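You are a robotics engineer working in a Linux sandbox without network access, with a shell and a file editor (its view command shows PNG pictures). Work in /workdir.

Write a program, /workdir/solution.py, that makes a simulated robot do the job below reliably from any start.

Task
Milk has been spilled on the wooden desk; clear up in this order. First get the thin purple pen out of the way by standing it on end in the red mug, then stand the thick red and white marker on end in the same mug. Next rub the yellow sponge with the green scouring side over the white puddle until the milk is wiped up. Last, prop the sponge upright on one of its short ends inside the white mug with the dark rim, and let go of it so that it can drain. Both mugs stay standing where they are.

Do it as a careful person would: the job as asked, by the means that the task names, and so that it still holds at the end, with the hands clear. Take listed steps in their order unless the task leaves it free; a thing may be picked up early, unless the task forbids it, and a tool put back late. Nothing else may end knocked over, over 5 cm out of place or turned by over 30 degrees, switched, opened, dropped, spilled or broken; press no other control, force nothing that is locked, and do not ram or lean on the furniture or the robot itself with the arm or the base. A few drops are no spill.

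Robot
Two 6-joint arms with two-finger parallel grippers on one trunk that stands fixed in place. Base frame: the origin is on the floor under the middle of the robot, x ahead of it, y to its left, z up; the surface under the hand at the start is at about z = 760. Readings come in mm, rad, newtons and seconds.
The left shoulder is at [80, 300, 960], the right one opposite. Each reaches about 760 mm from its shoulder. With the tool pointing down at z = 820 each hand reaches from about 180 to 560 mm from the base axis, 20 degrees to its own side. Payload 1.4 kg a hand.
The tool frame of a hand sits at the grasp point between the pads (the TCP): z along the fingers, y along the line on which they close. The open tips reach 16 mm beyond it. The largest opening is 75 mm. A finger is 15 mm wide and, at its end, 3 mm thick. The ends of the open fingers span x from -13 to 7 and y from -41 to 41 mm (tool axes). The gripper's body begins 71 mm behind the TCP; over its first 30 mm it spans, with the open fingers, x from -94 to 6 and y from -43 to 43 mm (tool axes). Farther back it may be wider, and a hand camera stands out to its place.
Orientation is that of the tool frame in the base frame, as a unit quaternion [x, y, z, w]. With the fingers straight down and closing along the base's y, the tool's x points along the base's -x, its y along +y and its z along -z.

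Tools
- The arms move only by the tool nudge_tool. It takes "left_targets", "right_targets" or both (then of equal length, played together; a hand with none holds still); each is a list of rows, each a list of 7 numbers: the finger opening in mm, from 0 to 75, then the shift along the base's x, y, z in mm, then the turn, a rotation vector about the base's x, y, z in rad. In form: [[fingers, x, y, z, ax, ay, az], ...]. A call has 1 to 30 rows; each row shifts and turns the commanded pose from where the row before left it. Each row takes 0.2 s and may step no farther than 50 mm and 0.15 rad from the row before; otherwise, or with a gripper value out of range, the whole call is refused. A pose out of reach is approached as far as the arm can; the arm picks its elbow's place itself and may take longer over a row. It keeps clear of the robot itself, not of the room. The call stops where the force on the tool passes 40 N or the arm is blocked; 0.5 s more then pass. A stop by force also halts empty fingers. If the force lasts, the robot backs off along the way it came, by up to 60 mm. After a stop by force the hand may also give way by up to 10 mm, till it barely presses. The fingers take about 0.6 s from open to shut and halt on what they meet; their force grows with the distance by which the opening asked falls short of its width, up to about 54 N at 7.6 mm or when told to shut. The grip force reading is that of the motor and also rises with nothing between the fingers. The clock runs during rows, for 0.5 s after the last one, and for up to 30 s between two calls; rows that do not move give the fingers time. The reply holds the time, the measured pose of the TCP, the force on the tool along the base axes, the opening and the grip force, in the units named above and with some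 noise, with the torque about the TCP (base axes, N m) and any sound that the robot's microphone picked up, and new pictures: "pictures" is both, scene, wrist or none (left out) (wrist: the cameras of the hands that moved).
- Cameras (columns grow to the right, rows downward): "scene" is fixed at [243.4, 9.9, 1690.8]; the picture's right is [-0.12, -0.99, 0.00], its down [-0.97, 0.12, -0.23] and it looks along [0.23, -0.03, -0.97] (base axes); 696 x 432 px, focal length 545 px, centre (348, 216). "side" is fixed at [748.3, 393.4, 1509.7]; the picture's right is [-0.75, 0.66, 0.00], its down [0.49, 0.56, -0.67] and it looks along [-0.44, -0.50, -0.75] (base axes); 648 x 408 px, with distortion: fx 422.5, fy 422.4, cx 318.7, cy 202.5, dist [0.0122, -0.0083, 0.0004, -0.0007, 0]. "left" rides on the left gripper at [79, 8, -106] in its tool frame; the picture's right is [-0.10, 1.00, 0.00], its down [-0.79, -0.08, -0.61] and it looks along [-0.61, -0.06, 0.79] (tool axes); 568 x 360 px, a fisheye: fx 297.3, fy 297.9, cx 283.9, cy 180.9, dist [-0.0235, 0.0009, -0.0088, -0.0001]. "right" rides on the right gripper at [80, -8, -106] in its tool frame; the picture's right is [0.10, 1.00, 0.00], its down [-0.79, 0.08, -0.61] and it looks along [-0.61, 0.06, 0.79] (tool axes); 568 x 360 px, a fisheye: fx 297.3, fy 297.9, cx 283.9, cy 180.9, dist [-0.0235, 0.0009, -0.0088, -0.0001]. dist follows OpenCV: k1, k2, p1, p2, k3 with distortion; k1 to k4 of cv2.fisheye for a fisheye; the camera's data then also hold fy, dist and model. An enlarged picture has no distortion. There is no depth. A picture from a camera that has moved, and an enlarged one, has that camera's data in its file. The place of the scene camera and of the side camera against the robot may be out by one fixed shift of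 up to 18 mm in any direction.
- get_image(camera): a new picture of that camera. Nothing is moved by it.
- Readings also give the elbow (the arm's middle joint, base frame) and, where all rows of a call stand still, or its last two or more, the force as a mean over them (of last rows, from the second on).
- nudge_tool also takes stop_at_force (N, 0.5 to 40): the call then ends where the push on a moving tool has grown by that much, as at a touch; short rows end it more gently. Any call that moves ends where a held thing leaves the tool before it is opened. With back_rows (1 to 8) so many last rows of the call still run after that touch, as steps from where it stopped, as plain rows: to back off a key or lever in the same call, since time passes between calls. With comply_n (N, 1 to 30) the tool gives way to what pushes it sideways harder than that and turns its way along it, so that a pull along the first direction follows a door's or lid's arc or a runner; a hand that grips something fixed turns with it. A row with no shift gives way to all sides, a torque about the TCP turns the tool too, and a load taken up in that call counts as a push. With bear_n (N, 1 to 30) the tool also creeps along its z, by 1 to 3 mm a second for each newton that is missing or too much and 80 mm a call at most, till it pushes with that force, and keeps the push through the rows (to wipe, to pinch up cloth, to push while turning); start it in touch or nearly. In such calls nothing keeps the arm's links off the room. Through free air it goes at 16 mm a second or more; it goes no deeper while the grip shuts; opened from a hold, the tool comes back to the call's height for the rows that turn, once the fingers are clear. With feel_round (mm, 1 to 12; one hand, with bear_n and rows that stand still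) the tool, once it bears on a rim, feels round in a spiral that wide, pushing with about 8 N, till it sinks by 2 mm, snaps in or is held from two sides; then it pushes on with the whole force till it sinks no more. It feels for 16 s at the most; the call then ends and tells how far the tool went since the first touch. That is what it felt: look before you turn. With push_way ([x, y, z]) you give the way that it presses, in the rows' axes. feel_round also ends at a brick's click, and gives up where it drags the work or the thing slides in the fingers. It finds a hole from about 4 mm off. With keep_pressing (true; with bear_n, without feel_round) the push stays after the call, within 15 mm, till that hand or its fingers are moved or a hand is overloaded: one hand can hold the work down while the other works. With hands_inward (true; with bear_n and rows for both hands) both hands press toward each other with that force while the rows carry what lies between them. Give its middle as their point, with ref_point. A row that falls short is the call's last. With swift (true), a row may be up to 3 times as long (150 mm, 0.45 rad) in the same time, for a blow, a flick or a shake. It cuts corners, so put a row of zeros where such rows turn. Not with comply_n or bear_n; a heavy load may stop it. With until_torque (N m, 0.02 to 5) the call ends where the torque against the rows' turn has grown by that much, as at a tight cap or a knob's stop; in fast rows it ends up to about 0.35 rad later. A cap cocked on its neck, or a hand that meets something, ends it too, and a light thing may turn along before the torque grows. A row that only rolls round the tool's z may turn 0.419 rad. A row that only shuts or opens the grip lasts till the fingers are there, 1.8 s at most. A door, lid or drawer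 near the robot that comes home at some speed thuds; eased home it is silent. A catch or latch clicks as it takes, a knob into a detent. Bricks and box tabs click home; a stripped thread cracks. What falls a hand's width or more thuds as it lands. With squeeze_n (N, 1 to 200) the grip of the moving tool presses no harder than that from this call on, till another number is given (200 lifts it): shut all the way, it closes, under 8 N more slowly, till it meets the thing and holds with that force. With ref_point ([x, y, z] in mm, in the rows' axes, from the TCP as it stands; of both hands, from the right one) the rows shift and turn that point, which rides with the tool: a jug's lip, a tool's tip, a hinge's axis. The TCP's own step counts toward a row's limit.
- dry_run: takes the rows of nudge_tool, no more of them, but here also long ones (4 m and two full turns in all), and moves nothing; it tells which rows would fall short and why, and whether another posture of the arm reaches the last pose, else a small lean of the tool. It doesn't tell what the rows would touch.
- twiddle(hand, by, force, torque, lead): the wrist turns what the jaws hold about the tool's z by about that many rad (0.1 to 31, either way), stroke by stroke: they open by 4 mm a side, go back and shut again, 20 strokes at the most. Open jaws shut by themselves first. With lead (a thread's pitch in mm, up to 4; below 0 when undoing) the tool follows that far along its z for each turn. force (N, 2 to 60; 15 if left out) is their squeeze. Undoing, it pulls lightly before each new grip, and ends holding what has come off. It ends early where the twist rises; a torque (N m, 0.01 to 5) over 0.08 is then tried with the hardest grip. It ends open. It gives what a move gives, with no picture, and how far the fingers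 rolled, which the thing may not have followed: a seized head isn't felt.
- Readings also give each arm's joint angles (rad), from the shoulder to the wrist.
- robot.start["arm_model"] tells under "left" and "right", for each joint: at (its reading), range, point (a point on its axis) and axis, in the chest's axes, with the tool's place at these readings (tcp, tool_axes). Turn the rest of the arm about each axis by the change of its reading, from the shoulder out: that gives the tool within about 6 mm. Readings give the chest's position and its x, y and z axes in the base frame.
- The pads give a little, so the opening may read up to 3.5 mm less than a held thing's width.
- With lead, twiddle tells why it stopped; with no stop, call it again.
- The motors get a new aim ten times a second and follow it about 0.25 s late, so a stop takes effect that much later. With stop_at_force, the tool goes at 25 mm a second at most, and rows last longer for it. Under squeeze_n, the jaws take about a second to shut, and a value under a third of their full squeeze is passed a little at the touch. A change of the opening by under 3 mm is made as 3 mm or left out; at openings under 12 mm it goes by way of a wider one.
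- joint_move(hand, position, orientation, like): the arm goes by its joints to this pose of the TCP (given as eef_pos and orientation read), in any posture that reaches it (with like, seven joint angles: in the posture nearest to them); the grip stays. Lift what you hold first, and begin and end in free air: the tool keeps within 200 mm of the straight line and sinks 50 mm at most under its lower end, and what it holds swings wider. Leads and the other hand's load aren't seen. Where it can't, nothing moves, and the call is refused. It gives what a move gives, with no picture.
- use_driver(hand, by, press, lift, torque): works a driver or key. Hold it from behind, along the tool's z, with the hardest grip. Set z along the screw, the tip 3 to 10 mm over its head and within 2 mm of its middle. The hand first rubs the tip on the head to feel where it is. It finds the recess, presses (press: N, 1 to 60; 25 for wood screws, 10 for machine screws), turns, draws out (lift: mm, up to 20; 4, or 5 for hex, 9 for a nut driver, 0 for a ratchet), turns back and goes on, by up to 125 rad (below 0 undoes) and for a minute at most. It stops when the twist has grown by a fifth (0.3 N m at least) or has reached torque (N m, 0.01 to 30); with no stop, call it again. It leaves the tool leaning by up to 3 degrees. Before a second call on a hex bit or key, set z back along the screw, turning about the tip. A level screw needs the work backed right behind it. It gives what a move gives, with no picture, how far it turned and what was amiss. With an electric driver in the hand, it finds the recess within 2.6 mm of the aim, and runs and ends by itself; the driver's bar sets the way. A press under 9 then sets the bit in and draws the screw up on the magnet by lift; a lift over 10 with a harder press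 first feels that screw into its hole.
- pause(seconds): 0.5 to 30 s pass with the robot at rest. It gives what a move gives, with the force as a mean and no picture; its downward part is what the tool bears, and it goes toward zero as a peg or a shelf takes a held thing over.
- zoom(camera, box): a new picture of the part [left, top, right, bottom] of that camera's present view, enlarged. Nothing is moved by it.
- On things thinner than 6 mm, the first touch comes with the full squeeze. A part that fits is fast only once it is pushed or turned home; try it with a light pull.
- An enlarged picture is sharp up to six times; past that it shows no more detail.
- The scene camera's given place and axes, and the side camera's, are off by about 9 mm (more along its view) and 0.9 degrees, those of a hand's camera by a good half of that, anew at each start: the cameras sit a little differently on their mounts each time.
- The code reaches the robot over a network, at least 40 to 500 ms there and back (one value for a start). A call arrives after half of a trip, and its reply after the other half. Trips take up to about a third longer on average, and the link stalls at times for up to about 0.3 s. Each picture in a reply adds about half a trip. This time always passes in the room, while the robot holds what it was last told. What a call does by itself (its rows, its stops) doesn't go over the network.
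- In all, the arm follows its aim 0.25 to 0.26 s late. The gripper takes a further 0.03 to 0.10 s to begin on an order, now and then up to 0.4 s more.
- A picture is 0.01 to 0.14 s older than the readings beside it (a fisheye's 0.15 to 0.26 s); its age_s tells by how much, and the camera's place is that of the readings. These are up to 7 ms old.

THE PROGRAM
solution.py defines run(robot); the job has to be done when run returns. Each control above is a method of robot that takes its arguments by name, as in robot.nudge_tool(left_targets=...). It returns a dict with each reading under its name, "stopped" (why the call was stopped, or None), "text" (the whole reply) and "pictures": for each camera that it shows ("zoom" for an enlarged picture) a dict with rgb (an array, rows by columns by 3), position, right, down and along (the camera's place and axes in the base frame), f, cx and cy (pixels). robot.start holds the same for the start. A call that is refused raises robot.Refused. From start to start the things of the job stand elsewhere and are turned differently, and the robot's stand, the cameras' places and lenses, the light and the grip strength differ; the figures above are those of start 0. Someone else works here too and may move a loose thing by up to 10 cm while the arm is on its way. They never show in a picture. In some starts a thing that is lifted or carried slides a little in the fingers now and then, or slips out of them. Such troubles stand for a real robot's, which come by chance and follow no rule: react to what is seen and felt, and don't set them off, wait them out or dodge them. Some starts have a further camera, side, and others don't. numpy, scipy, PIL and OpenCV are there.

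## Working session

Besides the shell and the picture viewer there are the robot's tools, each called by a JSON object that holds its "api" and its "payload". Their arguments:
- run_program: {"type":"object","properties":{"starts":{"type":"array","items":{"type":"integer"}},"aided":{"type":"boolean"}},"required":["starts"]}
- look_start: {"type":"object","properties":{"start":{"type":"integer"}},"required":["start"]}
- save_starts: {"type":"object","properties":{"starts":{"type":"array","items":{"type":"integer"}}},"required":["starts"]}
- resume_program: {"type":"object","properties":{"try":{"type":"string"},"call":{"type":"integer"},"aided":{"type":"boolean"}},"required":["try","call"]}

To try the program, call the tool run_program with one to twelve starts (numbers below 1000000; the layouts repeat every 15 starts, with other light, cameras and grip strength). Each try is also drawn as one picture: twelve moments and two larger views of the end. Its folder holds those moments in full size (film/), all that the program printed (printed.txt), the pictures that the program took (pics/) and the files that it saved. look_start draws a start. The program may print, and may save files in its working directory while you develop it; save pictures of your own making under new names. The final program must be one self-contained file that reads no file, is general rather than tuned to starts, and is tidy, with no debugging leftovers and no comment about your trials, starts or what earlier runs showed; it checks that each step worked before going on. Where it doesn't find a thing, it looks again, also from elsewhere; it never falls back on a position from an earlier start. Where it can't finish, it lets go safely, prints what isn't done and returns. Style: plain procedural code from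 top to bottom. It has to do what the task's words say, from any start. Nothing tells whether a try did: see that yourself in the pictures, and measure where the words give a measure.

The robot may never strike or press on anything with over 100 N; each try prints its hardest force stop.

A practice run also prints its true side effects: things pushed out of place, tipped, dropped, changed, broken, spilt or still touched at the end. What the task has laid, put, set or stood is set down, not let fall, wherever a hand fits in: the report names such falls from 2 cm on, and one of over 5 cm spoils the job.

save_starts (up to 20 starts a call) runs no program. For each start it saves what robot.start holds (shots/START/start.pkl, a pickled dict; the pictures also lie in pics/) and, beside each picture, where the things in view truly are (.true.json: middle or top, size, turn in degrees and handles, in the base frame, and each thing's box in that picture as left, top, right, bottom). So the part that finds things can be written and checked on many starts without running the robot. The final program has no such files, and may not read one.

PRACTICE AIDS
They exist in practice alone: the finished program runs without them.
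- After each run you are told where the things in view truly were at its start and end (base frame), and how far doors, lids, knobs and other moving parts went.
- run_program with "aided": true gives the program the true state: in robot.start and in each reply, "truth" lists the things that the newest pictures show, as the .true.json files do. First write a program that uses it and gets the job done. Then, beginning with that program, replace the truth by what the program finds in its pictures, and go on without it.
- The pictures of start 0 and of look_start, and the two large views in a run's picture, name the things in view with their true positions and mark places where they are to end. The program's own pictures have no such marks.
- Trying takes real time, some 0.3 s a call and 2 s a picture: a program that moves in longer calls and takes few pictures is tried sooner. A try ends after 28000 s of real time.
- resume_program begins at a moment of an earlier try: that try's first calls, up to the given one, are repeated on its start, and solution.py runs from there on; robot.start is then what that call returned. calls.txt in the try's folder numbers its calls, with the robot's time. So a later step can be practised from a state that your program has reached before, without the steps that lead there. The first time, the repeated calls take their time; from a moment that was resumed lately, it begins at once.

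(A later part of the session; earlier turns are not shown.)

```bash
cd /workdir; ls; ls runs; wc -l src/*; cat src/a_head.py src/b_geom.py src/c_shapes.py
```

```text
__pycache__
pics
runs
shots
solution.py
src
start0
tmp
002_start0
003_start0
004_start0
004_start3
005_start0
005_start1
006_start0
007_start0
008_start0
009_start0
010_start0
011_start2
011_start3
011_start4
011_start9
   20 src/a_head.py
  105 src/b_geom.py
  100 src/c_shapes.py
  332 src/d_vision.py
  219 src/e_plan.py
  116 src/f_motion.py
  186 src/g_look.py
  262 src/h_job.py
   67 src/z_dev.py
 1407 total
"""Stand the pen and the marker in the red mug, wipe up the milk, stand the sponge in the white mug.

Lengths are in mm, angles in rad. A pose is a pair (position, rotation matrix) in the base frame.
"""
import re

import cv2
import numpy as np
from scipy.spatial import cKDTree
from scipy.spatial.transform import Rotation

X, Y, Z = np.eye(3)
DESK = 760.0
SIDE = {"left": 1, "right": -1}


class Setback(Exception):
    """A step has not worked; the program looks at the desk again and starts that step anew."""


# ---------------------------------------------------------------- geometry and arm kinematics

JOINT_RANGE = np.array([[-2.583, 3.019], [-1.536, 2.059], [0.035, 3.054],
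                        [-1.536, 1.536], [0.035, 3.107], [-2.059, 2.059]])
UPPER_ARM = 264.0
FOREARM = np.array([245.0, 0, 60])
WRIST_LINK = 74.0
WRIST_TO_TCP = np.array([44.0, 0, 166.3])
FINGERS_DOWN = np.diag([-1.0, 1, -1])
LEVEL = {hand: np.eye(3) for hand in SIDE}  # turns a hand's read orientation into the one that its camera shows


def rot(vector):
    return cv2.Rodrigues(np.asarray(vector, float))[0]


def rotvec(matrix):
    return Rotation.from_matrix(matrix).as_rotvec()


def unit(vector):
    return vector / np.linalg.norm(vector, axis=-1, keepdims=True)


def heading(angle):
    return np.array([np.cos(angle), np.sin(angle), 0])


def bearing(vector):
    return np.arctan2(vector[1], vector[0])


def compose(a, b):
    return a[0] + a[1] @ b[0], a[1] @ b[1]


def invert(pose):
    return -pose[1].T @ pose[0], pose[1].T


def moved(pose, shift):
    return pose[0] + shift, pose[1]


def placed(pose, points):
    return np.asarray(points) @ pose[1].T + pose[0]


def levelling(pose):
    """The small turn that sets a resting thing level."""
    axis = pose[1][:, np.abs(pose[1][2]).argmax()]
    return rot(np.cross(axis * np.sign(axis[2]), Z))


def attitude(azimuth, lean):
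    """Tool axes with -x heading to the azimuth and the fingers leaning that way from straight down."""
    return rot(azimuth * Z) @ rot(-lean * Y) @ FINGERS_DOWN


def arm_chain(hand, q):
    """The places of shoulder, elbow and both wrist joints, and the tool's pose."""
    side = SIDE[hand]
    axes = rot(-side * q[0] * Z)
    shoulder = np.array([60.0, 300 * side, 960]) + 20 * axes[:, 0]
    axes = axes @ rot(q[1] * Y)
    elbow = shoulder + UPPER_ARM * axes[:, 2]
    axes = axes @ rot((q[2] - np.pi / 2) * Y)
    cuff = elbow + axes @ FOREARM
    axes = axes @ rot((q[3] - np.pi / 2) * Y)
    wrist = cuff - WRIST_LINK * axes[:, 2]
    axes = axes @ rot(side * (q[4] - np.pi / 2) * X) @ rot(side * q[5] * Z) @ FINGERS_DOWN
    return [shoulder, elbow, cuff, wrist], (wrist + axes @ WRIST_TO_TCP, LEVEL[hand] @ axes)


def joints_for(hand, pose):
    """The joint angles that give a tool pose, or None where it is too far away."""
    side, axes = SIDE[hand], LEVEL[hand].T @ pose[1]
    wrist = pose[0] - axes @ WRIST_TO_TCP - [60, 300 * side, 960]
    yaw = bearing(wrist)
    axes = rot(-yaw * Z) @ axes
    pitch = np.arctan2(-axes[2, 2], axes[0, 2])
    out = np.hypot(wrist[0], wrist[1]) - 20 - WRIST_LINK * np.cos(pitch)
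    up = wrist[2] + WRIST_LINK * np.sin(pitch)
    forearm = np.linalg.norm(FOREARM)
    cosine = (out ** 2 + up ** 2 - UPPER_ARM ** 2 - forearm ** 2) / (2 * UPPER_ARM * forearm)
    if abs(cosine) > 1:
        return None
    bend = np.arccos(cosine)
    shoulder = np.arctan2(out, up) - np.arctan2(forearm * np.sin(bend), UPPER_ARM + forearm * cosine)
    elbow = bend + np.arctan2(FOREARM[2], FOREARM[0])
    rest = rot((np.pi / 2 - pitch) * Y) @ axes @ FINGERS_DOWN
    return np.array([-side * yaw, shoulder, elbow, pitch - shoulder - elbow + np.pi / 2,
                     side * np.arctan2(-rest[1, 2], rest[2, 2]) + np.pi / 2,
                     side * np.arctan2(-rest[0, 1], rest[0, 0])])


def slack(hand, pose):
    """How far the joints stay from their limits in this pose; 200 mm of spare reach count as 1 rad."""
    q = joints_for(hand, pose)
    if q is None:
        return -1.0
    spare_reach = (UPPER_ARM + np.linalg.norm(FOREARM)) * (1 - np.cos((q[2] - bearing(FOREARM[::2])) / 2)) - 2
    return min((q - JOINT_RANGE[:, 0]).min(), (JOINT_RANGE[:, 1] - q).min(), spare_reach / 200)


# ---------------------------------------------------------------- shapes

def circle(radius, z, count=48):
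    angles = np.linspace(0, 2 * np.pi, count, endpoint=False)
    return np.c_[radius * np.cos(angles), radius * np.sin(angles), np.full(count, float(z))]


def box(low, high):
    return np.array([[x, y, z] for x in (low[0], high[0]) for y in (low[1], high[1]) for z in (low[2], high[2])], float)


def barrel(*sections):
    """Corners of a round body along x, from its sections (x, radius)."""
    return np.vstack([circle(radius, x, 20)[:, [2, 0, 1]] for x, radius in sections])


def slab(length, width, corner, low, high):
    """Corners of a block with rounded upright edges."""
    arc = circle(corner, 0, 16)
    rim = np.vstack([arc + [sx * (length / 2 - corner), sy * (width / 2 - corner), 0]
                     for sx in (-1, 1) for sy in (-1, 1)])
    rim = rim[cv2.convexHull(rim[:, :2].astype(np.float32), returnPoints=False).ravel()]
    return np.vstack([rim + low * Z, rim + high * Z])


# Each thing is a list of convex parts with their tints, and the height of its origin over the desk.
PARTS = {
    "pen": [("purple", barrel((-65, 4.4), (40, 4.4))),
            ("pale", barrel((40, 4.2), (65, 4.2)))],
    "marker": [("red", barrel((-67.5, 7.5), (-63, 9), (-20, 9))),
               ("pale", barrel((-19, 8.7), (59.5, 8.7))),
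               ("red", barrel((59.5, 8.2), (67.5, 8.2)))],
    "sponge": [("green", slab(94, 64, 8, 9, 15.5)),
               ("foam", slab(94, 64, 8, -15.5, 15.5)),
               ("yellow", slab(94, 64, 8, -15.5, 9))],
    "pinched sponge": [("yellow", box((-47, -25, -15.5), (-42, 25, 9))),
                       ("dim foam", np.vstack([box((-47, -25, -15.5), (-42, 25, 15.5)),
                                               slab(50, 64, 8, -15.5, 15.5) + 22 * X]))],
    "red mug": [("pale", circle(37.5, 0)),
                ("red", np.vstack([circle(39, 0), circle(39, -92)]))],
    "white mug": [("rim", circle(41.3, -1.5)),
                  ("pale", np.vstack([circle(42, -1.5), circle(40.5, -74), circle(36, -80)]))],
}
HEIGHT = {"pen": 4.4, "marker": 9.0, "sponge": 15.5, "red mug": 95.0, "white mug": 80.0}
LENGTH = {"pen": 130.0, "marker": 135.0, "sponge": 94.0}
WIDTH = {"pen": 8.8, "marker": 17.5, "sponge": 64.0}
MUG_FLOOR = 5.0
MUGS = ("red mug", "white mug")
RODS = ("pen", "marker")
HOME = {"pen": "red mug", "marker": "red mug", "sponge": "white mug"}
FINGERTIP = np.array([6.0, 0, 16])
HAND_CAMERA = np.array([80.0, 0, -106])

# Sections of a finger across the tool's z: z, the x of its back edge, its thickness.
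FINGER = [(16, -6, 3), (0, -20, 5.5), (-22, -37, 13), (-45, -72, 26), (-71, -94, 28)]


def finger_pieces(opening):
    """The convex pieces of both fingers in the tool's frame, the two tips first."""
    return [np.array([[x, side * (opening / 2 + y), z] for z, back, thick in pair
                      for x in (6, back) for y in (0, thick)], float)
            for pair in zip(FINGER, FINGER[1:]) for side in (-1, 1)]


def hand_pieces(opening):
    """The convex pieces of the whole hand: fingers, rail, block, motor, stalk and camera."""
    return finger_pieces(opening) + [box((-94, -43, -90), (6, 43, -64)), box((-92, -18, -108), (-72, 18, -85)),
                                     box((-73, -29, -190), (-15, 29, -90)), box((-15, -12, -126), (80, 12, -114)),
                                     box((77, -21, -131), (102, 21, -103))]


def hand_points(opening):
    """Points that cover the hand, about 9 mm apart."""
    shares = np.linspace(0, 1, 10)[:, None, None, None]
    points = np.vstack([(piece + shares * (piece[:, None] - piece)).reshape(-1, 3) for piece in hand_pieces(opening)])
    points = points[np.argsort(-np.linalg.norm(points - [-20, 0, -60], axis=1))]
    return points[np.unique(np.round(points / 9), axis=0, return_index=True)[1]]


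def balls(points, radius):
    return np.c_[points, np.full(len(points), float(radius))]


def body_of(name, pose):
    return [placed(pose, corners) for _, corners in PARTS[name]]


def handle_points(pose):
    """Points along the upper bow of a mug's handle, which lies on the mug's x."""
    return placed(pose, [[47, 0, -15], [55, 0, -15], [62, 0, -19], [68, 0, -27], [70, 0, -38]])


def balls_of(name, pose):
    """Balls (x, y, z, radius) that fill a thing."""
    if name in MUGS:
        return np.vstack([balls([pose[0] - 42 * Z], 42), balls(handle_points(pose), 7)])
    radius = min(HEIGHT[name], 10)
    size = np.array([LENGTH[name] / 2, WIDTH[name] / 2, HEIGHT[name]]) - radius
    grid = np.meshgrid(*(np.linspace(-half, half, 1 + int(half / 6)) for half in np.maximum(size, 0)))
    return balls(placed(pose, np.reshape(grid, (3, -1)).T), radius)
```

```bash
cd /workdir; cat src/d_vision.py
```

```text
# ---------------------------------------------------------------- pictures

def project(picture, points):
    offset = np.asarray(points, float) - picture["position"]
    x, y, z = (offset @ picture[axis] for axis in ("right", "down", "along"))
    if picture.get("model") == "fisheye":
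        across = np.hypot(x, y) + 1e-9
        angle = np.minimum(np.arctan2(across, z), 1.3)
        scale = angle * np.polyval([*picture["dist"][::-1], 1], angle ** 2) / across
    else:
        scale = 1 / np.maximum(z, 1)
    return np.stack([picture["cx"] + picture["f"] * x * scale,
                     picture["cy"] + picture.get("fy", picture["f"]) * y * scale], -1)


def sample(layer, pixels, outside=0.0):
    """The values of a picture's layer at a list or a grid of pixels."""
    grid = pixels.reshape(-1, pixels.shape[-2], 2).astype(np.float32)
    values = cv2.remap(layer, grid, None, cv2.INTER_LINEAR, borderValue=outside)
    return values.reshape(pixels.shape[:-1])


def ramp(value, low, high):
    return np.clip((value - low) / (high - low), 0, 1)


def tints(rgb):
    """How well each pixel matches each colour of the job, from 0 to 1, whatever its brightness."""
    smooth = cv2.GaussianBlur(rgb.astype(np.float32), (0, 0), 0.8)
    r, g, b = cv2.split(smooth)
    top = smooth.max(2) + 12
    filled = cv2.morphologyEx(r, cv2.MORPH_CLOSE, cv2.getStructuringElement(cv2.MORPH_ELLIPSE, (11, 11)))
    green, foam = ramp((g - np.maximum(r, b)) / top, -0.05, 0.25), ramp((2 * g - r - b) / top, 0.05, 0.35)
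    return {"green": green, "foam": foam, "yellow": foam * (1 - green), "dim foam": ramp(foam, 0, 0.5),
            "purple": ramp((np.minimum(r, b) - g) / top, 0.0, 0.3),
            "red": ramp((r - g - 1.3 * np.abs(g - b)) / top, 0.0, 0.42),
            "pale": ramp((smooth.max(2) - smooth.min(2)) / top, 0.52, 0.1),
            "rim": ramp((filled - r) / (filled + 12), 0.04, 0.5)}


def silhouette(picture, corners):
    """Those corners of a convex body that the camera sees on its outline, in order."""
    offset = corners - picture["position"]
    ahead = unit(offset.mean(0))
    across = unit(np.cross(picture["down"], ahead))
    flat = np.c_[offset @ across, offset @ np.cross(ahead, across)] / np.maximum(offset @ ahead, 1)[:, None]
    return corners[cv2.convexHull((1000 * flat).astype(np.float32), returnPoints=False).ravel()]


def outline(picture, corners, spacing=4.0):
    """Evenly spread points of a convex body's outline, with their outward normals in the picture."""
    loop = silhouette(picture, corners)
    loop = np.vstack([loop, loop[:1]])
    run = np.r_[0, np.cumsum(np.linalg.norm(np.diff(project(picture, loop), axis=0), axis=1))]
    count = int(np.clip(run[-1] / spacing, 12, 160))
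    stops = (np.arange(count) + 0.5) * run[-1] / count
    points, before, after = (np.stack([np.interp(stops + step, run, loop[:, k]) for k in range(3)], 1)
                             for step in (0, -0.5, 0.5))
    tangent = unit(project(picture, after) - project(picture, before) + 1e-9)
    return points, tangent[:, ::-1] * [1, -1]


def shadow(picture, bodies, pad=0):
    """A layer that is 1 where these convex bodies lie in the picture."""
    layer = np.zeros(picture["rgb"].shape[:2], np.uint8)
    for corners in bodies:
        pixels = project(picture, outline(picture, corners, 2.0)[0])
        cv2.fillPoly(layer, [np.round(8 * pixels).astype(np.int32)], 1, shift=3)
    return cv2.dilate(layer, np.ones((2 * pad + 1,) * 2, np.uint8)).astype(np.float32)


def prepare(picture, hiding=()):
    """The picture with its tints and the layer of pixels that are hidden or unlit."""
    unlit = cv2.dilate((cv2.blur(picture["rgb"].max(2), (5, 5)) < 4).astype(np.uint8), np.ones((9, 9), np.uint8))
    return {**picture, **tints(picture["rgb"]), "hidden": np.maximum(shadow(picture, hiding, 3), unlit)}


def camera_shift(pictures, tool, opening):
    """How far a hand camera sits from its given place (tool axes), judged by the two fingertips.

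    The pictures share one opening; the camera's data and the tool's pose are those of the last.
    """
    layers = []
    for picture in pictures:
        r, _, b = cv2.split(cv2.GaussianBlur(picture["rgb"].astype(np.float32), (0, 0), 0.7) + 10)
        layers.append(np.log(r) + 1.5 * np.abs(r - b) / np.maximum(r, b))
    unlike_finger = np.max(layers, axis=0)
    shift = np.zeros(3)
    for reach in (24, 6, 3):
        picture = {**pictures[-1], "position": pictures[-1]["position"] + tool[1] @ shift}
        steps = np.linspace(-reach, reach, 49)
        trials = np.stack(np.meshgrid(steps, steps), -1).reshape(-1, 1, 2)
        slopes, misses = [], []
        for piece in finger_pieces(opening)[:2]:
            points, normals = outline(picture, placed(tool, piece), 1.5)
            free = placed(invert(tool), points)[:, 2] > 0.5
            pixels, normals = project(picture, points[free]) + trials, normals[free]
            contrast = sample(unlike_finger, pixels + 1.5 * normals) - sample(unlike_finger, pixels - 1.5 * normals)
            misses.append(trials[np.tanh(contrast / 0.8).sum(1).argmax(), 0])
            tip = placed(tool, piece[:4].mean(0))
            slopes.append((project(picture, tip - tool[1].T) - project(picture, tip)).T)
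        shift += np.linalg.lstsq(np.vstack([*slopes, 0.15 * np.eye(3)]), np.r_[np.ravel(misses), -0.15 * shift], rcond=None)[0]
    return shift


def parts_seen(picture, name, pose):
    """A thing's parts with their tints, the nearest first; the sponge's far layer is left out."""
    parts = [(tint, placed(pose, corners)) for tint, corners in PARTS[name]]
    parts.sort(key=lambda part: np.linalg.norm(part[1].mean(0) - picture["position"]))
    return parts[:2] if name == "sponge" else parts


def edges(picture, name, pose, reach):
    """Looks across a thing's outline for the edges of its parts' tints.

    Gives the outline's points, their normals, the pixels to the best edge and that edge's strength.
    """
    steps = np.arange(-reach - 2, reach + 2.1, 0.5)
    found, nearer = [], []
    for tint, corners in parts_seen(picture, name, pose):
        points, normals = outline(picture, corners)
        pixels = project(picture, points)
        line = pixels[:, None] + steps[:, None] * normals[:, None]
        values = cv2.blur(sample(picture[tint], line), (4, 1))
        blocked = sample(picture["hidden"], line, 1.0) > 0.5
        drop = (values[:, 2:-5] - values[:, 7:]) * ~(blocked[:, 2:-5] | blocked[:, 7:])
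        if tint == "rim":
            drop = (values[:, 4:-3] + values[:, 5:-2]) / 2 * ~(blocked[:, 2:-5] | blocked[:, 7:])
        offsets = steps[4:-3]
        best = (drop * (1 - 0.4 * (offsets / reach) ** 2)).argmax(1)
        seen = ~blocked[:, len(steps) // 2]
        if name in RODS:
            for polygon in nearer:
                seen &= np.array([cv2.pointPolygonTest(polygon, pixel.tolist(), True) < 1 for pixel in pixels])
            nearer.append(pixels.astype(np.float32))
        found.append(np.c_[points, normals, offsets[best], drop[np.arange(len(best)), best]][seen])
    table = np.vstack(found)
    return table[:, :3], table[:, 3:5], table[:, 5], table[:, 6]


def refine(picture, name, start, expected, spread, axes=np.eye(3)):
    """Fits a thing's pose to the edges in a picture and tells the share of its outline that matches.

    spread tells how far the pose may be from the expected one, along and about the given axes.
    """
    position, turn = start
    prior = np.kron(np.eye(2), axes.T) / np.asarray(spread, float)[:, None]
    pixels_per_mm = picture["f"] / np.linalg.norm(position - picture["position"])
    for reach in (8, 8, 6, 4, 3, 2, 1.5, 1.5):
        reach = max(3, round(reach * pixels_per_mm))
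        points, normals, offsets, strength = edges(picture, name, (position, turn), reach)
        if len(points) < 12:
            return start, 0.0
        pixels = project(picture, points)
        slope = np.stack([((project(picture, points + axis) - pixels) * normals).sum(1) for axis in (X, Y, Z)], 1)
        slope = np.c_[slope, np.cross(points - position, slope)]
        deviation = np.r_[position - expected[0], rotvec(turn @ expected[1].T)]
        step = np.zeros(6)
        for tolerance in (1.0, 0.5, 0.25):
            weight = ramp(strength, 0.08, 0.4) / (1 + ((offsets - slope @ step) / (tolerance * reach)) ** 2) / 3
            step = np.linalg.solve(slope.T @ (weight[:, None] * slope) + prior.T @ prior,
                                   slope.T @ (weight * offsets) - prior.T @ prior @ deviation)
        position, turn = position + step[:3], rot(step[3:]) @ turn
    matched = ramp(strength, 0.08, 0.25) * (np.abs(offsets - slope @ step) < max(1.6, 1.2 * pixels_per_mm))
    return (position, turn), matched.sum() / (len(matched) + 6)


def plan_view(centre, span, z, cell):
    """A level grid of points, its columns along x and its rows along y."""
    xs, ys = (centre[k] + np.arange(-span[k], span[k] + cell / 2, cell) for k in (0, 1))
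    return np.stack(np.broadcast_arrays(xs[None], ys[:, None], z), -1)


def slopes_of(layer):
    smooth = cv2.GaussianBlur(layer.astype(np.float32), (0, 0), 1.2)
    return np.array(np.gradient(smooth))


def candidates(picture, name, centre, span):
    """The poses at the centre's height at which the picture's edges best follow this thing's outline."""
    cell, half, eye = 2.0, 50, picture["position"]
    grid = plan_view(centre, span, centre[2], cell)
    pixels = project(picture, grid)
    visible = cv2.erode(1 - sample(picture["hidden"], pixels, 1.0), np.ones((3, 3), np.uint8))
    fields = {}
    for tint, _ in PARTS[name]:
        layer = sample(picture[tint], pixels)
        field = cv2.GaussianBlur(layer, (0, 0), 1.2)[None] / 3 if tint == "rim" else slopes_of(layer)
        fields[tint] = visible * field / (np.linalg.norm(field, axis=0) + 0.04)
    turns = [rot(yaw * Z) for yaw in np.radians(np.arange(0, 1 if name in MUGS else 360, 7.5))]
    if name == "sponge":
        turns = [turn @ side_up for turn in turns[:24] for side_up in (np.eye(3), rot(np.pi * X))]
    scores = np.zeros((len(turns), *visible.shape), np.float32)
    for score, turn in zip(scores, turns):
        parts = parts_seen(picture, name, (centre, turn))
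        for tint in {tint for tint, _ in parts}:
            inside = np.zeros((2 * half + 1,) * 2, np.uint8)
            for rays in (corners - eye for shade, corners in parts if shade == tint):
                flat = eye + rays * (centre[2] - eye[2]) / np.minimum(rays[:, 2:], -1) - centre
                hull = cv2.convexHull(np.round(8 * (flat[:, :2] / cell + half)).astype(np.int32))
                cv2.fillConvexPoly(inside, hull, 1, shift=3)
            kernels = slopes_of(inside)
            if tint == "rim":
                kernels = np.linalg.norm(kernels, axis=0)[None]
            for layer, kernel in zip(fields[tint], kernels):
                score += cv2.filter2D(layer, -1, kernel, borderType=cv2.BORDER_CONSTANT)
    best, poses = scores.max(0), []
    for _ in range(4):
        row, column = np.unravel_index(best.argmax(), best.shape)
        poses.append((grid[row, column], turns[scores[:, row, column].argmax()]))
        cv2.circle(best, (int(column), int(row)), 15, -9, -1)
    return poses


def locate(picture, name, near, span, doubts, last=None):
    """The best fitting pose of a thing that rests on the desk around a place, and how well it fits.

    The doubts tell how far its height and its tilt may seem off. With no span, it is sought only at its last pose.
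    """
    spread = [60, 60, doubts[0], doubts[1], doubts[1], 0.5]
    starts = ([last] if last else []) + (candidates(picture, name, near, span) if span[0] else [])
    fits = [refine(picture, name, pose, (np.r_[pose[0][:2], near[2]], levelling(pose) @ pose[1]), spread)
            for pose in starts]
    return max(fits, key=lambda fit: fit[1] + (0.05 if last and fit is fits[0] else 0))


def with_handle(picture, name, pose):
    """A mug's level pose, turned so that its x points to the handle."""
    own = shadow(picture, body_of(name, pose), 1)
    layer = np.where(np.maximum(own, picture["hidden"]) > 0, 0.45, picture["red" if name == "red mug" else "pale"])
    poses = [(pose[0], rot(yaw * Z)) for yaw in np.radians(np.arange(0, 360, 4))]
    scores = sample(layer.astype(np.float32), project(picture, [handle_points(p) for p in poses])).mean(1)
    return poses[sum(np.roll(scores, shift) for shift in range(-2, 3)).argmax()]


def standing_rod(picture, name, mug):
    """The pose in which a rod best seems to stand in the red mug, and how much of its colour shows there."""
    length, eye, rim = LENGTH[name], picture["position"], mug[0]
    spots = plan_view((0, 0), (32, 32), 0, 4).reshape(-1, 3)
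    spots = spots[np.linalg.norm(spots, axis=1) < 36 - WIDTH[name] / 2]
    feet = (rim + spots[::2] - (HEIGHT["red mug"] - MUG_FLOOR) * Z)[:, None]
    axes = unit(rim + spots - feet).reshape(-1, 3)
    feet = np.repeat(feet[:, 0], len(spots), 0)
    heights = np.linspace(2, length - 2, 27)
    points = feet[:, None] + axes[:, None] * heights[:, None]
    crossing = eye + (points - eye) * (rim[2] - eye[2]) / (points[..., 2:] - eye[2])
    pixels = project(picture, points)
    tint, hidden = PARTS[name][0][0], picture["hidden"]
    layer = picture[tint]
    if tint == "red":
        handle = np.vstack([box(point - 9, point + 9) for point in handle_points(mug)])
        wall = shadow(picture, body_of("red mug", mug) + [handle], 3) - shadow(picture, [placed(mug, circle(33, 0))])
        hidden = np.maximum(hidden, wall)
        layer = cv2.erode(layer * (1 - picture["purple"]), np.ones((5, 5), np.uint8))
    seen = (points[..., 2] > rim[2]) | (np.linalg.norm(crossing - rim, axis=-1) < 34)
    seen &= sample(hidden, pixels, 1.0) < 0.5
    colour = 2 * ramp(sample(layer, pixels), 0.2, 0.7) - 1
    stride = np.linalg.norm(pixels[:, -1] - pixels[:, 0], axis=1) * np.linalg.norm(rim - eye) / picture["f"] / len(heights)
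    fits = []
    for up in (1, -1):
        along = up * (heights - length / 2)
        coloured = np.any([(along > c[:, 0].min()) & (along < c[:, 0].max()) for t, c in PARTS[name] if t == tint], 0)
        scores = (seen * np.where(coloured, colour, -0.25 * colour)).sum(1) * (stride + 1)
        best = scores.argmax()
        axis = up * axes[best]
        side = unit(np.cross(X, axis))
        shown = (seen[best] & coloured & (colour[best] > 0)).sum() / max((seen[best] & coloured).sum(), 2)
        fits.append((scores[best], (feet[best] + axes[best] * length / 2, np.c_[axis, side, np.cross(axis, side)]), shown))
    return max(fits, key=lambda fit: fit[0])[1:]


def standing_sponge(picture, mug):
    """The pose in which the sponge best seems to stand in the white mug, and how well its upper end fits."""
    centre = mug[0] + (MUG_FLOOR + LENGTH["sponge"] / 2 - HEIGHT["white mug"]) * Z
    sunk = shadow(picture, body_of("white mug", mug), 3) - shadow(picture, [placed(mug, circle(36, 0))])
    picture = {**picture, "hidden": np.maximum(picture["hidden"], sunk)}
    poses = [(centre, rot(yaw * Z) @ rot(np.pi / 2 * Y)) for yaw in np.radians(np.arange(0, 360, 24))]
    fits = [refine(picture, "sponge", pose, pose, [6, 6, 4, 0.12, 0.12, 0.3]) for pose in poses]
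    return max(fits, key=lambda fit: fit[1])


def milkiness(picture, grid, covering):
    """How milky the desk looks at the points of a grid, from 0 (wood) to 1, and how bright against wood."""
    pixels = project(picture, grid)
    covered = sample(np.maximum(picture["hidden"], shadow(picture, covering, 4)), pixels, 1.0) > 0.5
    red, _, blue = (sample(layer, pixels) + 8 for layer in cv2.split(picture["rgb"].astype(np.float32)))
    blueness = blue / red
    wood = (blueness <= np.percentile(blueness, 50)) | ((blueness < 0.75) & ~covered)
    milky = ramp(blueness, np.median(blueness[wood]), 0.95) * ramp(red / np.median(red[wood]), 0.7, 0.95)
    return np.where(covered, np.nan, milky), blue / np.median(blue[wood])


def puddle_in(picture, centre, span, covering):
    """The points of the largest white patch that lies free on the desk around a place, or None."""
    grid = plan_view(centre, span, DESK, 2)
    milky, bright = milkiness(picture, grid, covering)
    labels, sizes = cv2.connectedComponentsWithStats((milky > 0.5).astype(np.uint8))[1:3]
    for label in np.argsort(-sizes[1:, cv2.CC_STAT_AREA])[:6] + 1:
        inside = labels == label
        depth = cv2.distanceTransform(inside.astype(np.uint8), cv2.DIST_L2, 3).max()
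        if depth > 7 and bright[inside].mean() > 1.8 and not (inside[[0, -1]].any() or inside[:, [0, -1]].any()):
            return grid[inside]
    return None


def milk_left(picture, puddle, covering):
    """The points at which milk still shows, as drops or as a film, or at which the puddle's place is hidden."""
    grid = plan_view(puddle.mean(0), (110, 110), DESK, 1.5)
    milky = milkiness(picture, grid, covering)[0]
    distance = cKDTree(puddle).query(grid)[0]
    inside, around = distance < 1.5, (distance > 8) & (distance < 25)
    hidden = np.isnan(milky)
    if hidden[inside].mean() > 0.1 or np.nanmedian(milky[inside]) - np.nanmedian(milky[around]) > 0.12:
        return grid[inside]
    drops = (milky > 0.45) & (distance < 25)
    return grid[drops] if drops.sum() > 15 else grid[:0, 0]


def tall_spots(picture):
    """Points on the big things that are not bare wood, such as the machines on the desk."""
    grid = plan_view((710, 0), (240, 550), DESK + 65, 5)
    pixels = project(picture, grid)
    red, _, blue = (sample(layer, pixels) + 8 for layer in cv2.split(picture["rgb"].astype(np.float32)))
    other = ((blue > 0.74 * red) & (sample(picture["hidden"], pixels, 1.0) < 0.5)).astype(np.uint8)
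    other = cv2.morphologyEx(other, cv2.MORPH_CLOSE, np.ones((3, 3), np.uint8))
    cores = (cv2.blur(other.astype(np.float32), (23, 23)) > 0.85).astype(np.uint8)
    solid = other & cv2.dilate(cores, np.ones((25, 25), np.uint8))
    solid = cv2.morphologyEx(solid, cv2.MORPH_OPEN, np.ones((5, 5), np.uint8))
    solid = cv2.erode(solid, np.ones((3, 3), np.uint8))
    return grid[::3, ::3][solid[::3, ::3] > 0]
```

```bash
cd /workdir; cat src/e_plan.py src/f_motion.py
```

```text
# ---------------------------------------------------------------- planning

THINGS = {}    # the poses of the mugs and of what lies on the desk
STANDING = {}  # the poses of what stands in a mug
SPOTS = {}     # point lists: "tall" things, the "puddle" as first seen, the "milk" left, the known "desk"
HELD = {}      # for a hand that holds something: its name and its pose in the tool's frame
FAILED = []    # the grips (name, hand, azimuth) that have not worked

WORK_WIDTH = 525.0
OPEN = {"pen": 32, "marker": 42, "sponge": 75}
HAND_POINTS = {opening: hand_points(opening) for opening in (10, 20, 32, 44, 75)}


def obstacles(*left_out):
    """Balls for everything on the desk but the named things."""
    known = {**THINGS, **STANDING}
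    return np.vstack([balls(SPOTS["tall"], 12)] + [balls_of(name, known[name]) for name in known if name not in left_out])


def gap(moving, fixed):
    """The least distance of the moving balls from the fixed ones, which count as reaching down to the desk."""
    low, high = moving.min(0), moving.max(0)
    fixed = fixed[np.all((fixed[:, :2] > low[:2] - 120) & (fixed[:, :2] < high[:2] + 120), axis=1)]
    moving = moving[moving[:, 2] < np.max(fixed[:, 2] + fixed[:, 3], initial=0) + 120]
    beside = np.hypot(moving[:, :1] - fixed[:, 0], moving[:, 1:2] - fixed[:, 1]) - fixed[:, 3]
    above = moving[:, 2:3] - fixed[:, 2] - fixed[:, 3]
    distance = np.where(np.minimum(beside, above) > 0, np.hypot(beside, above), np.maximum(beside, above))
    return np.min(distance - moving[:, 3:], initial=60)


def hand_balls(hand, pose, opening, load=None):
    """Balls for the hand and the wrist and for a load (its name and its pose in the tool's frame)."""
    points = HAND_POINTS[min(HAND_POINTS, key=lambda size: abs(size - opening))]
    found = [balls(placed(pose, points), 0), balls([placed(pose, -WRIST_TO_TCP)], 42)]
    q = joints_for(hand, pose)
    if q is not None:
        found.append(balls(arm_chain(hand, q)[0][2:3], 48))
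    if load:
        found.append(balls_of(load[0], compose(pose, load[1])))
    return np.vstack(found)


def room(moving, fixed):
    return min(gap(moving, fixed), WORK_WIDTH - (np.abs(moving[:, 1]) + moving[:, 3]).max())


def risk(hand, pose, opening, fixed, load=None):
    """Near 0 for a pose with room all round and in easy reach; from 1 on it touches or is out of reach."""
    spare = slack(hand, pose)
    if spare < 0.02:
        return 9.0
    return np.exp(-spare / 0.08) + min(np.exp(-room(hand_balls(hand, pose, opening, load), fixed) / 10), 9)


def eased(hand, pose, point=FINGERTIP):
    """The pose itself or, where the arm can't take it, the one least tilted about a point of the tool that it can."""
    for tilt in np.radians(np.arange(0, 42, 2)):
        turns = [rot(tilt * axis) @ pose[1] for axis in circle(1, 0, 12 if tilt else 1)]
        best = max(((placed(pose, point) - axes @ point, axes) for axes in turns), key=lambda option: slack(hand, option))
        if slack(hand, best) > 0.005:
            return best
    raise Setback("the place is out of reach")


def grip_on(name, pose, style):
    """The tool's pose for a grip on a lying thing; the inset and the height place the fingertips."""
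    azimuth, lean, roll, inset, height = style
    along = heading(bearing(pose[1][:, 0]))
    along *= np.sign(along @ heading(azimuth))
    axes = rot(roll * along) @ attitude(bearing(along), lean)
    tip = pose[0] - (LENGTH[name] / 2 - inset) * along + (height - HEIGHT[name]) * Z
    return tip - axes @ FINGERTIP, axes


def hold_for(name, pose, style):
    """The pose in the tool's frame that a lying thing has after a grip in this style; the pads undo its roll."""
    hold = compose(invert(grip_on(name, pose, (*style[:2], 0, *style[3:]))), (pose[0], levelling(pose) @ pose[1]))
    if name == "sponge" and hold[1][0, 0] > 0:
        hold = compose(hold, (np.zeros(3), rot(np.pi * Z)))
    return hold


def foot_of(name, hold):
    """The far end of a thing that is held by its end, and the way to it, in the tool's frame."""
    way = hold[1][:, 0] * np.sign(hold[1][:, 0] @ hold[0])
    return hold[0] + LENGTH[name] / 2 * way, way


def pose_at_mug(name, hold, placing, height):
    """The tool's pose with the held thing's foot this high over the rim, on the way into its mug.

    A placing is the azimuth of the hand, the thing's upward direction, and its spot in the mug at half depth.
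    """
    azimuth, up, spot = placing
    foot, way = foot_of(name, hold)
    axes = attitude(azimuth, -np.arctan2(-way[0], way[2]))
    axes = rot(np.cross(up, axes @ way)) @ axes
    return THINGS[HOME[name]][0] + spot - 40 * Z + (height + 40) * up / up[2] - axes @ foot, axes


def lookout_pose(hand, name, hold, placing):
    """A pose above and short of the mug, tipped so that the hand's camera sees the mug beyond the fingertips."""
    poses = []
    for short in (100, 70, 40, 10):
        pose = moved(pose_at_mug(name, hold, placing, 58), short * heading(placing[0]))
        sight = placed(invert(pose), THINGS[HOME[name]][0]) - HAND_CAMERA
        turn = rot((np.arctan2(sight[0], sight[2]) + 0.27) * Y)
        poses.append(compose(pose, (HAND_CAMERA - turn @ HAND_CAMERA, turn)))
    return max(poses, key=lambda pose: min(slack(hand, pose), 0.08))


def ways_into_mug(hand, name):
    """The slants and spots at which a thing can go into its mug, each with the risk of touching there.

    A slant toward the shoulder brings a far mug into reach, and makes the pen leave room for the marker.
    """
    rim = THINGS[HOME[name]][0]
    toward = heading(bearing(np.array([60, 300 * SIDE[hand], 0]) - rim))
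    inside = [balls_of(other, pose) for other, pose in STANDING.items() if HOME[other] == HOME[name]]
    for slant in {"pen": (0.13, 0.26), "marker": (0, 0.12, 0.24), "sponge": (0, 0.06, 0.12)}[name]:
        up = unit(Z + slant * toward)
        for spot in np.vstack([np.zeros(3), circle(12, 0, 8)])[:9 if inside else 1]:
            danger = (3 if name == "sponge" else 0.3) * slant
            if name != "sponge":
                danger += np.exp((np.linalg.norm(spot + 40 * slant * toward) + WIDTH[name] / 2 - 35) / 6)
            for body in inside:
                apart = np.linalg.norm(np.cross(body[:, :3] - rim - spot + 40 * Z, up), axis=1) - body[:, 3]
                danger += 0.15 * np.exp((WIDTH[name] / 2 - apart.min()) / 10)
            yield up, spot, danger


def best_placing(hand, name, hold):
    """The least risk with which the hand stands the held thing in its mug, and the placing for it."""
    mug_name = HOME[name]
    light = [balls_of(other, pose) - [0, 0, 0, 12] for other, pose in STANDING.items()]
    fixed = np.vstack([obstacles(name, mug_name, *STANDING), balls(handle_points(THINGS[mug_name]), 7), *light])
    best = 9.0, None
    for up, spot, danger in sorted(ways_into_mug(hand, name), key=lambda way: way[2]):
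        for azimuth in np.radians(np.arange(-180, 180, 6)):
            placing = azimuth, up, spot
            total = danger + np.exp(-slack(hand, pose_at_mug(name, hold, placing, 45)) / 0.08)
            if total < best[0]:
                total += risk(hand, pose_at_mug(name, hold, placing, 14 - HEIGHT[mug_name]), OPEN[name], fixed)
                best = min(best, (total, placing), key=lambda option: option[0])
    return best


def release_height(hand, name, hold, placing):
    """The lowest height of the held thing's foot over the rim at which the fingers keep off that rim."""
    rim = balls(THINGS[HOME[name]][0] + circle(40, -2), 2)
    for height in np.arange(MUG_FLOOR + 3 - HEIGHT[HOME[name]], 0, 2):
        pose = pose_at_mug(name, hold, placing, height)
        if all(gap(hand_balls(hand, pose, opening), rim) > 2 for opening in (0.7 * WIDTH[name], OPEN[name])):
            break
    return height


def grip_options(name, pose, by_end):
    """The grips to choose from, each with a small cost for how far it is from the preferred one."""
    soft = name == "sponge"
    for azimuth in bearing(pose[1][:, 0]) + np.array([0, np.pi]):
        for lean in (0.45, 0.6, 0.7) if by_end else (0.0, 0.25, 0.5, 0.7):
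            for roll in (0, -0.1, 0.1, -0.2, 0.2) if soft else (0,):
                inset = (14 if soft else 20) if by_end else LENGTH[name] / 2 - 10 + 12 * lean
                height = (4 if by_end else 8) if soft else 0
                yield (azimuth, lean, roll, inset, height), 0.3 * abs(lean - (0.6 if by_end else 0.4)) + abs(roll)


def best_grip(name, by_end):
    """The least risk, with its hand and style, of taking a thing: by its end to stand it up, or by its middle."""
    pose, fixed, options, to_stand = THINGS[name], obstacles(name), [], {}
    for hand in SIDE:
        for style, cost in grip_options(name, pose, by_end):
            grip = grip_on(name, pose, style)
            danger = risk(hand, grip, OPEN[name], fixed)
            if danger < 1 and (hand, style[1]) not in to_stand:
                hold = hold_for(name, pose, style)
                to_stand[hand, style[1]] = (best_placing(hand, name, hold) if by_end else best_stroke(hand, name, hold))[0]
            danger = max(danger, to_stand.get((hand, style[1]), 9))
            cost += 0.15 * sum(failed[:2] == (name, hand) and np.cos(failed[2] - style[0]) > 0.9 for failed in FAILED)
            options.append((danger + cost, danger, hand, style))
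    return min(options)[1:]


def resting_pose(name, hold, place, yaw):
    """The tool's pose in which the held thing lies level at a place, the hand heading to the yaw."""
    upright = hold[1] @ np.diag([1, 1, 1] if hold[1][2, 2] < 0 else [1, -1, -1])
    upright = upright @ np.diag([1, 1, 1] if upright[0, 0] < 0 else [-1, -1, 1])
    return compose((np.r_[place[:2], place[2] + HEIGHT[name]], rot(yaw * Z)), invert((hold[0], upright)))


def best_stroke(hand, name, hold):
    """The least risk with which the hand rubs the held sponge round the puddle, and the heading for it."""
    if name != "sponge" or not len(SPOTS["milk"]):
        return 0.0, 0.0
    centre, fixed = SPOTS["milk"].mean(0), obstacles(name)
    options = [(np.mean([risk(hand, resting_pose(name, hold, centre + offset, yaw), 46, fixed, (name, hold))
                         for offset in circle(18, 0, 4)]), yaw) for yaw in np.radians(np.arange(-180, 180, 20))]
    return min(options)


def best_rest(hand, name, hold):
    """The tool's pose that lays the held thing on a free spot from where it can be taken by its end."""
    fixed = obstacles(name)
    taken = np.vstack([fixed, balls(SPOTS["puddle"][::20], 15)])
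    corners = cv2.convexHull(SPOTS["desk"][:, :2].astype(np.float32))
    spots = plan_view((500, 0), (200, 400), SPOTS["desk"][0, 2], 20).reshape(-1, 3)
    spots = [spot for spot in spots if cv2.pointPolygonTest(corners, spot[:2].tolist(), True) > 0]
    spots.sort(key=lambda spot: 0.05 * np.linalg.norm(spot - AIM[hand][0]) - gap(balls([spot], 35), taken))
    options = []
    for spot in spots[:24]:
        for yaw in bearing(spot - [60, 300 * SIDE[hand], 0]) + np.radians([0, -30, 30, -60, 60]):
            rest, lying = resting_pose(name, hold, spot, yaw), (spot + HEIGHT[name] * Z, rot(yaw * Z))
            danger = (risk(hand, rest, OPEN[name], fixed) + np.exp(-gap(balls_of(name, lying), taken) / 10)
                      + risk(hand, grip_on(name, lying, (yaw, 0.6, 0, 15, 0)), OPEN[name], fixed))
            options.append((danger + 0.0002 * np.linalg.norm(spot - AIM[hand][0]), rest))
    return min(options, key=lambda option: option[0])[1]


# ---------------------------------------------------------------- moving

NOW = {}      # the latest readings
AIM = {}      # each hand's commanded pose, which the soft arm trails
OPENING = {}  # each hand's commanded opening


def tool(hand):
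    axes = Rotation.from_quat(NOW[hand + "_orientation"]).as_matrix()
    return np.array(NOW[hand + "_eef_pos"], float), LEVEL[hand] @ axes


def holds(hand):
    return NOW[hand + "_grip_force"] > 1.5 and NOW[hand + "_opening"] > 4


def rows_for(hand, path):
    return [[float(OPENING[hand]), *(b[0] - a[0]).tolist(), *(rotvec(b[1] @ a[1].T) @ LEVEL[hand]).tolist()]
            for a, b in zip(path, path[1:])]


def line_path(start, goal, step):
    shift, turn = goal[0] - start[0], rotvec(goal[1] @ start[1].T)
    count = int(max(np.linalg.norm(shift) / step, np.linalg.norm(turn) / (step / 300))) + 1
    return [(start[0] + share * shift, rot(share * turn) @ start[1]) for share in np.linspace(0, 1, count + 1)]


def joint_path(hand, first, last):
    """The tool's path while the joints turn evenly from the first angles to the last."""
    for count in range(1, 99):
        path = [arm_chain(hand, q)[1] for q in np.linspace(first, last, count + 1)]
        rows = np.array(rows_for(hand, path))
        if np.linalg.norm(rows[:, 1:4], axis=1).max() < 42 and np.linalg.norm(rows[:, 4:], axis=1).max() < 0.145:
            return path


def follow(robot, hand, path, opening=None, **options):
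    """Sends the hand along a path that begins at its commanded pose, and lets it come to rest.

    Foam that gives in the grip can stop a call as if it had been lost; while it is held, the hand goes on.
    """
    OPENING[hand] = OPENING[hand] if opening is None else opening
    path, stops = path + path[-1:], 0
    while len(path) > 1:
        NOW.update(robot.nudge_tool(**{hand + "_targets": rows_for(hand, path[:31])}, **options))
        if not NOW["stopped"]:
            AIM[hand], path = path[:31][-1], path[30:]
            continue
        AIM[hand], stops = tool(hand), stops + 1
        row = re.search(r"row (\d+)", NOW["stopped"])
        if not row or "held thing left" not in NOW["stopped"] or not holds(hand) or stops > 4:
            raise Setback(f"the {hand} hand was stopped: {NOW['stopped']}")
        row = min(int(row[1]), len(path) - 1)
        path = line_path(AIM[hand], path[row], 30) + path[row + 1:]


def set_fingers(robot, hand, opening):
    follow(robot, hand, [AIM[hand]], opening, squeeze_n=25)


def glide(robot, hand, goal, step=30.0, point=FINGERTIP):
    follow(robot, hand, line_path(AIM[hand], eased(hand, goal, point), step))


def steer(robot, hand, goal, step=20.0, point=FINGERTIP):
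    """Brings a point of the tool to where it lies in the goal pose, allowing for the lag of the soft arm."""
    lag = placed(AIM[hand], point) - placed(tool(hand), point)
    glide(robot, hand, moved(goal, np.clip(lag, -12, 12)), step, point)


def touch_down(robot, hand):
    """Lowers the hand in short steps until it sinks no farther; it then rests on the desk with a few newtons."""
    pressed = 0.0
    for _ in range(8):
        before = tool(hand)[0][2]
        glide(robot, hand, moved(AIM[hand], -6 * Z))
        sunk = before - tool(hand)[0][2]
        pressed = pressed + 6 - sunk if sunk < 4.5 else 0.0
        if sunk < 3 and pressed > 5:
            return
    raise Setback("the desk is not where it was seen")


def travel(robot, hand, goal, opening=None):
    """Moves by the joints to a pose in free air, with the shoulder raised as far as the things below need."""
    first, last = joints_for(hand, eased(hand, AIM[hand])), joints_for(hand, eased(hand, goal))
    fixed, load, paths = obstacles(), HELD.get(hand), []
    for raised in (0, 0.08, 0.16, 0.25, 0.35, 0.5):
        corners = [first, first - raised * np.eye(6)[1], last - raised * np.eye(6)[1], last]
        legs = [joint_path(hand, a, b) for a, b in zip(corners, corners[1:])]
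        bodies = [hand_balls(hand, pose, OPENING[hand], load) for pose in legs[1]]
        clear = min(min(room(body, fixed) - 30, (body[:, 2] - body[:, 3]).min() - DESK - 85) for body in bodies)
        paths.append((min(clear, 0), -raised, legs[0][1:] + legs[1][1:] + legs[2][1:] if raised else legs[1][1:]))
        if clear >= 0:
            break
    path = max(paths, key=lambda option: option[:2])[2]
    follow(robot, hand, line_path(AIM[hand], path[0], 44) + path[1:], opening)
    if np.linalg.norm(tool(hand)[0] - AIM[hand][0]) > 30:
        AIM[hand] = tool(hand)
        raise Setback(f"the {hand} hand has not arrived")


def rise(robot, hand, height):
    """Lifts the hand straight up until its tool point is at least this far above the desk."""
    if AIM[hand][0][2] < DESK + height:
        glide(robot, hand, moved(AIM[hand], (DESK + height - AIM[hand][0][2]) * Z))


def park(robot, hand):
    """Draws the empty hand back from the desk, out of the fixed cameras' view."""
    goal = np.array([290.0, 350 * SIDE[hand], DESK + 200]), attitude(0.2 * SIDE[hand], 0)
    if np.linalg.norm(AIM[hand][0] - goal[0]) > 1:
        rise(robot, hand, 120)
        travel(robot, hand, goal, 75)
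```

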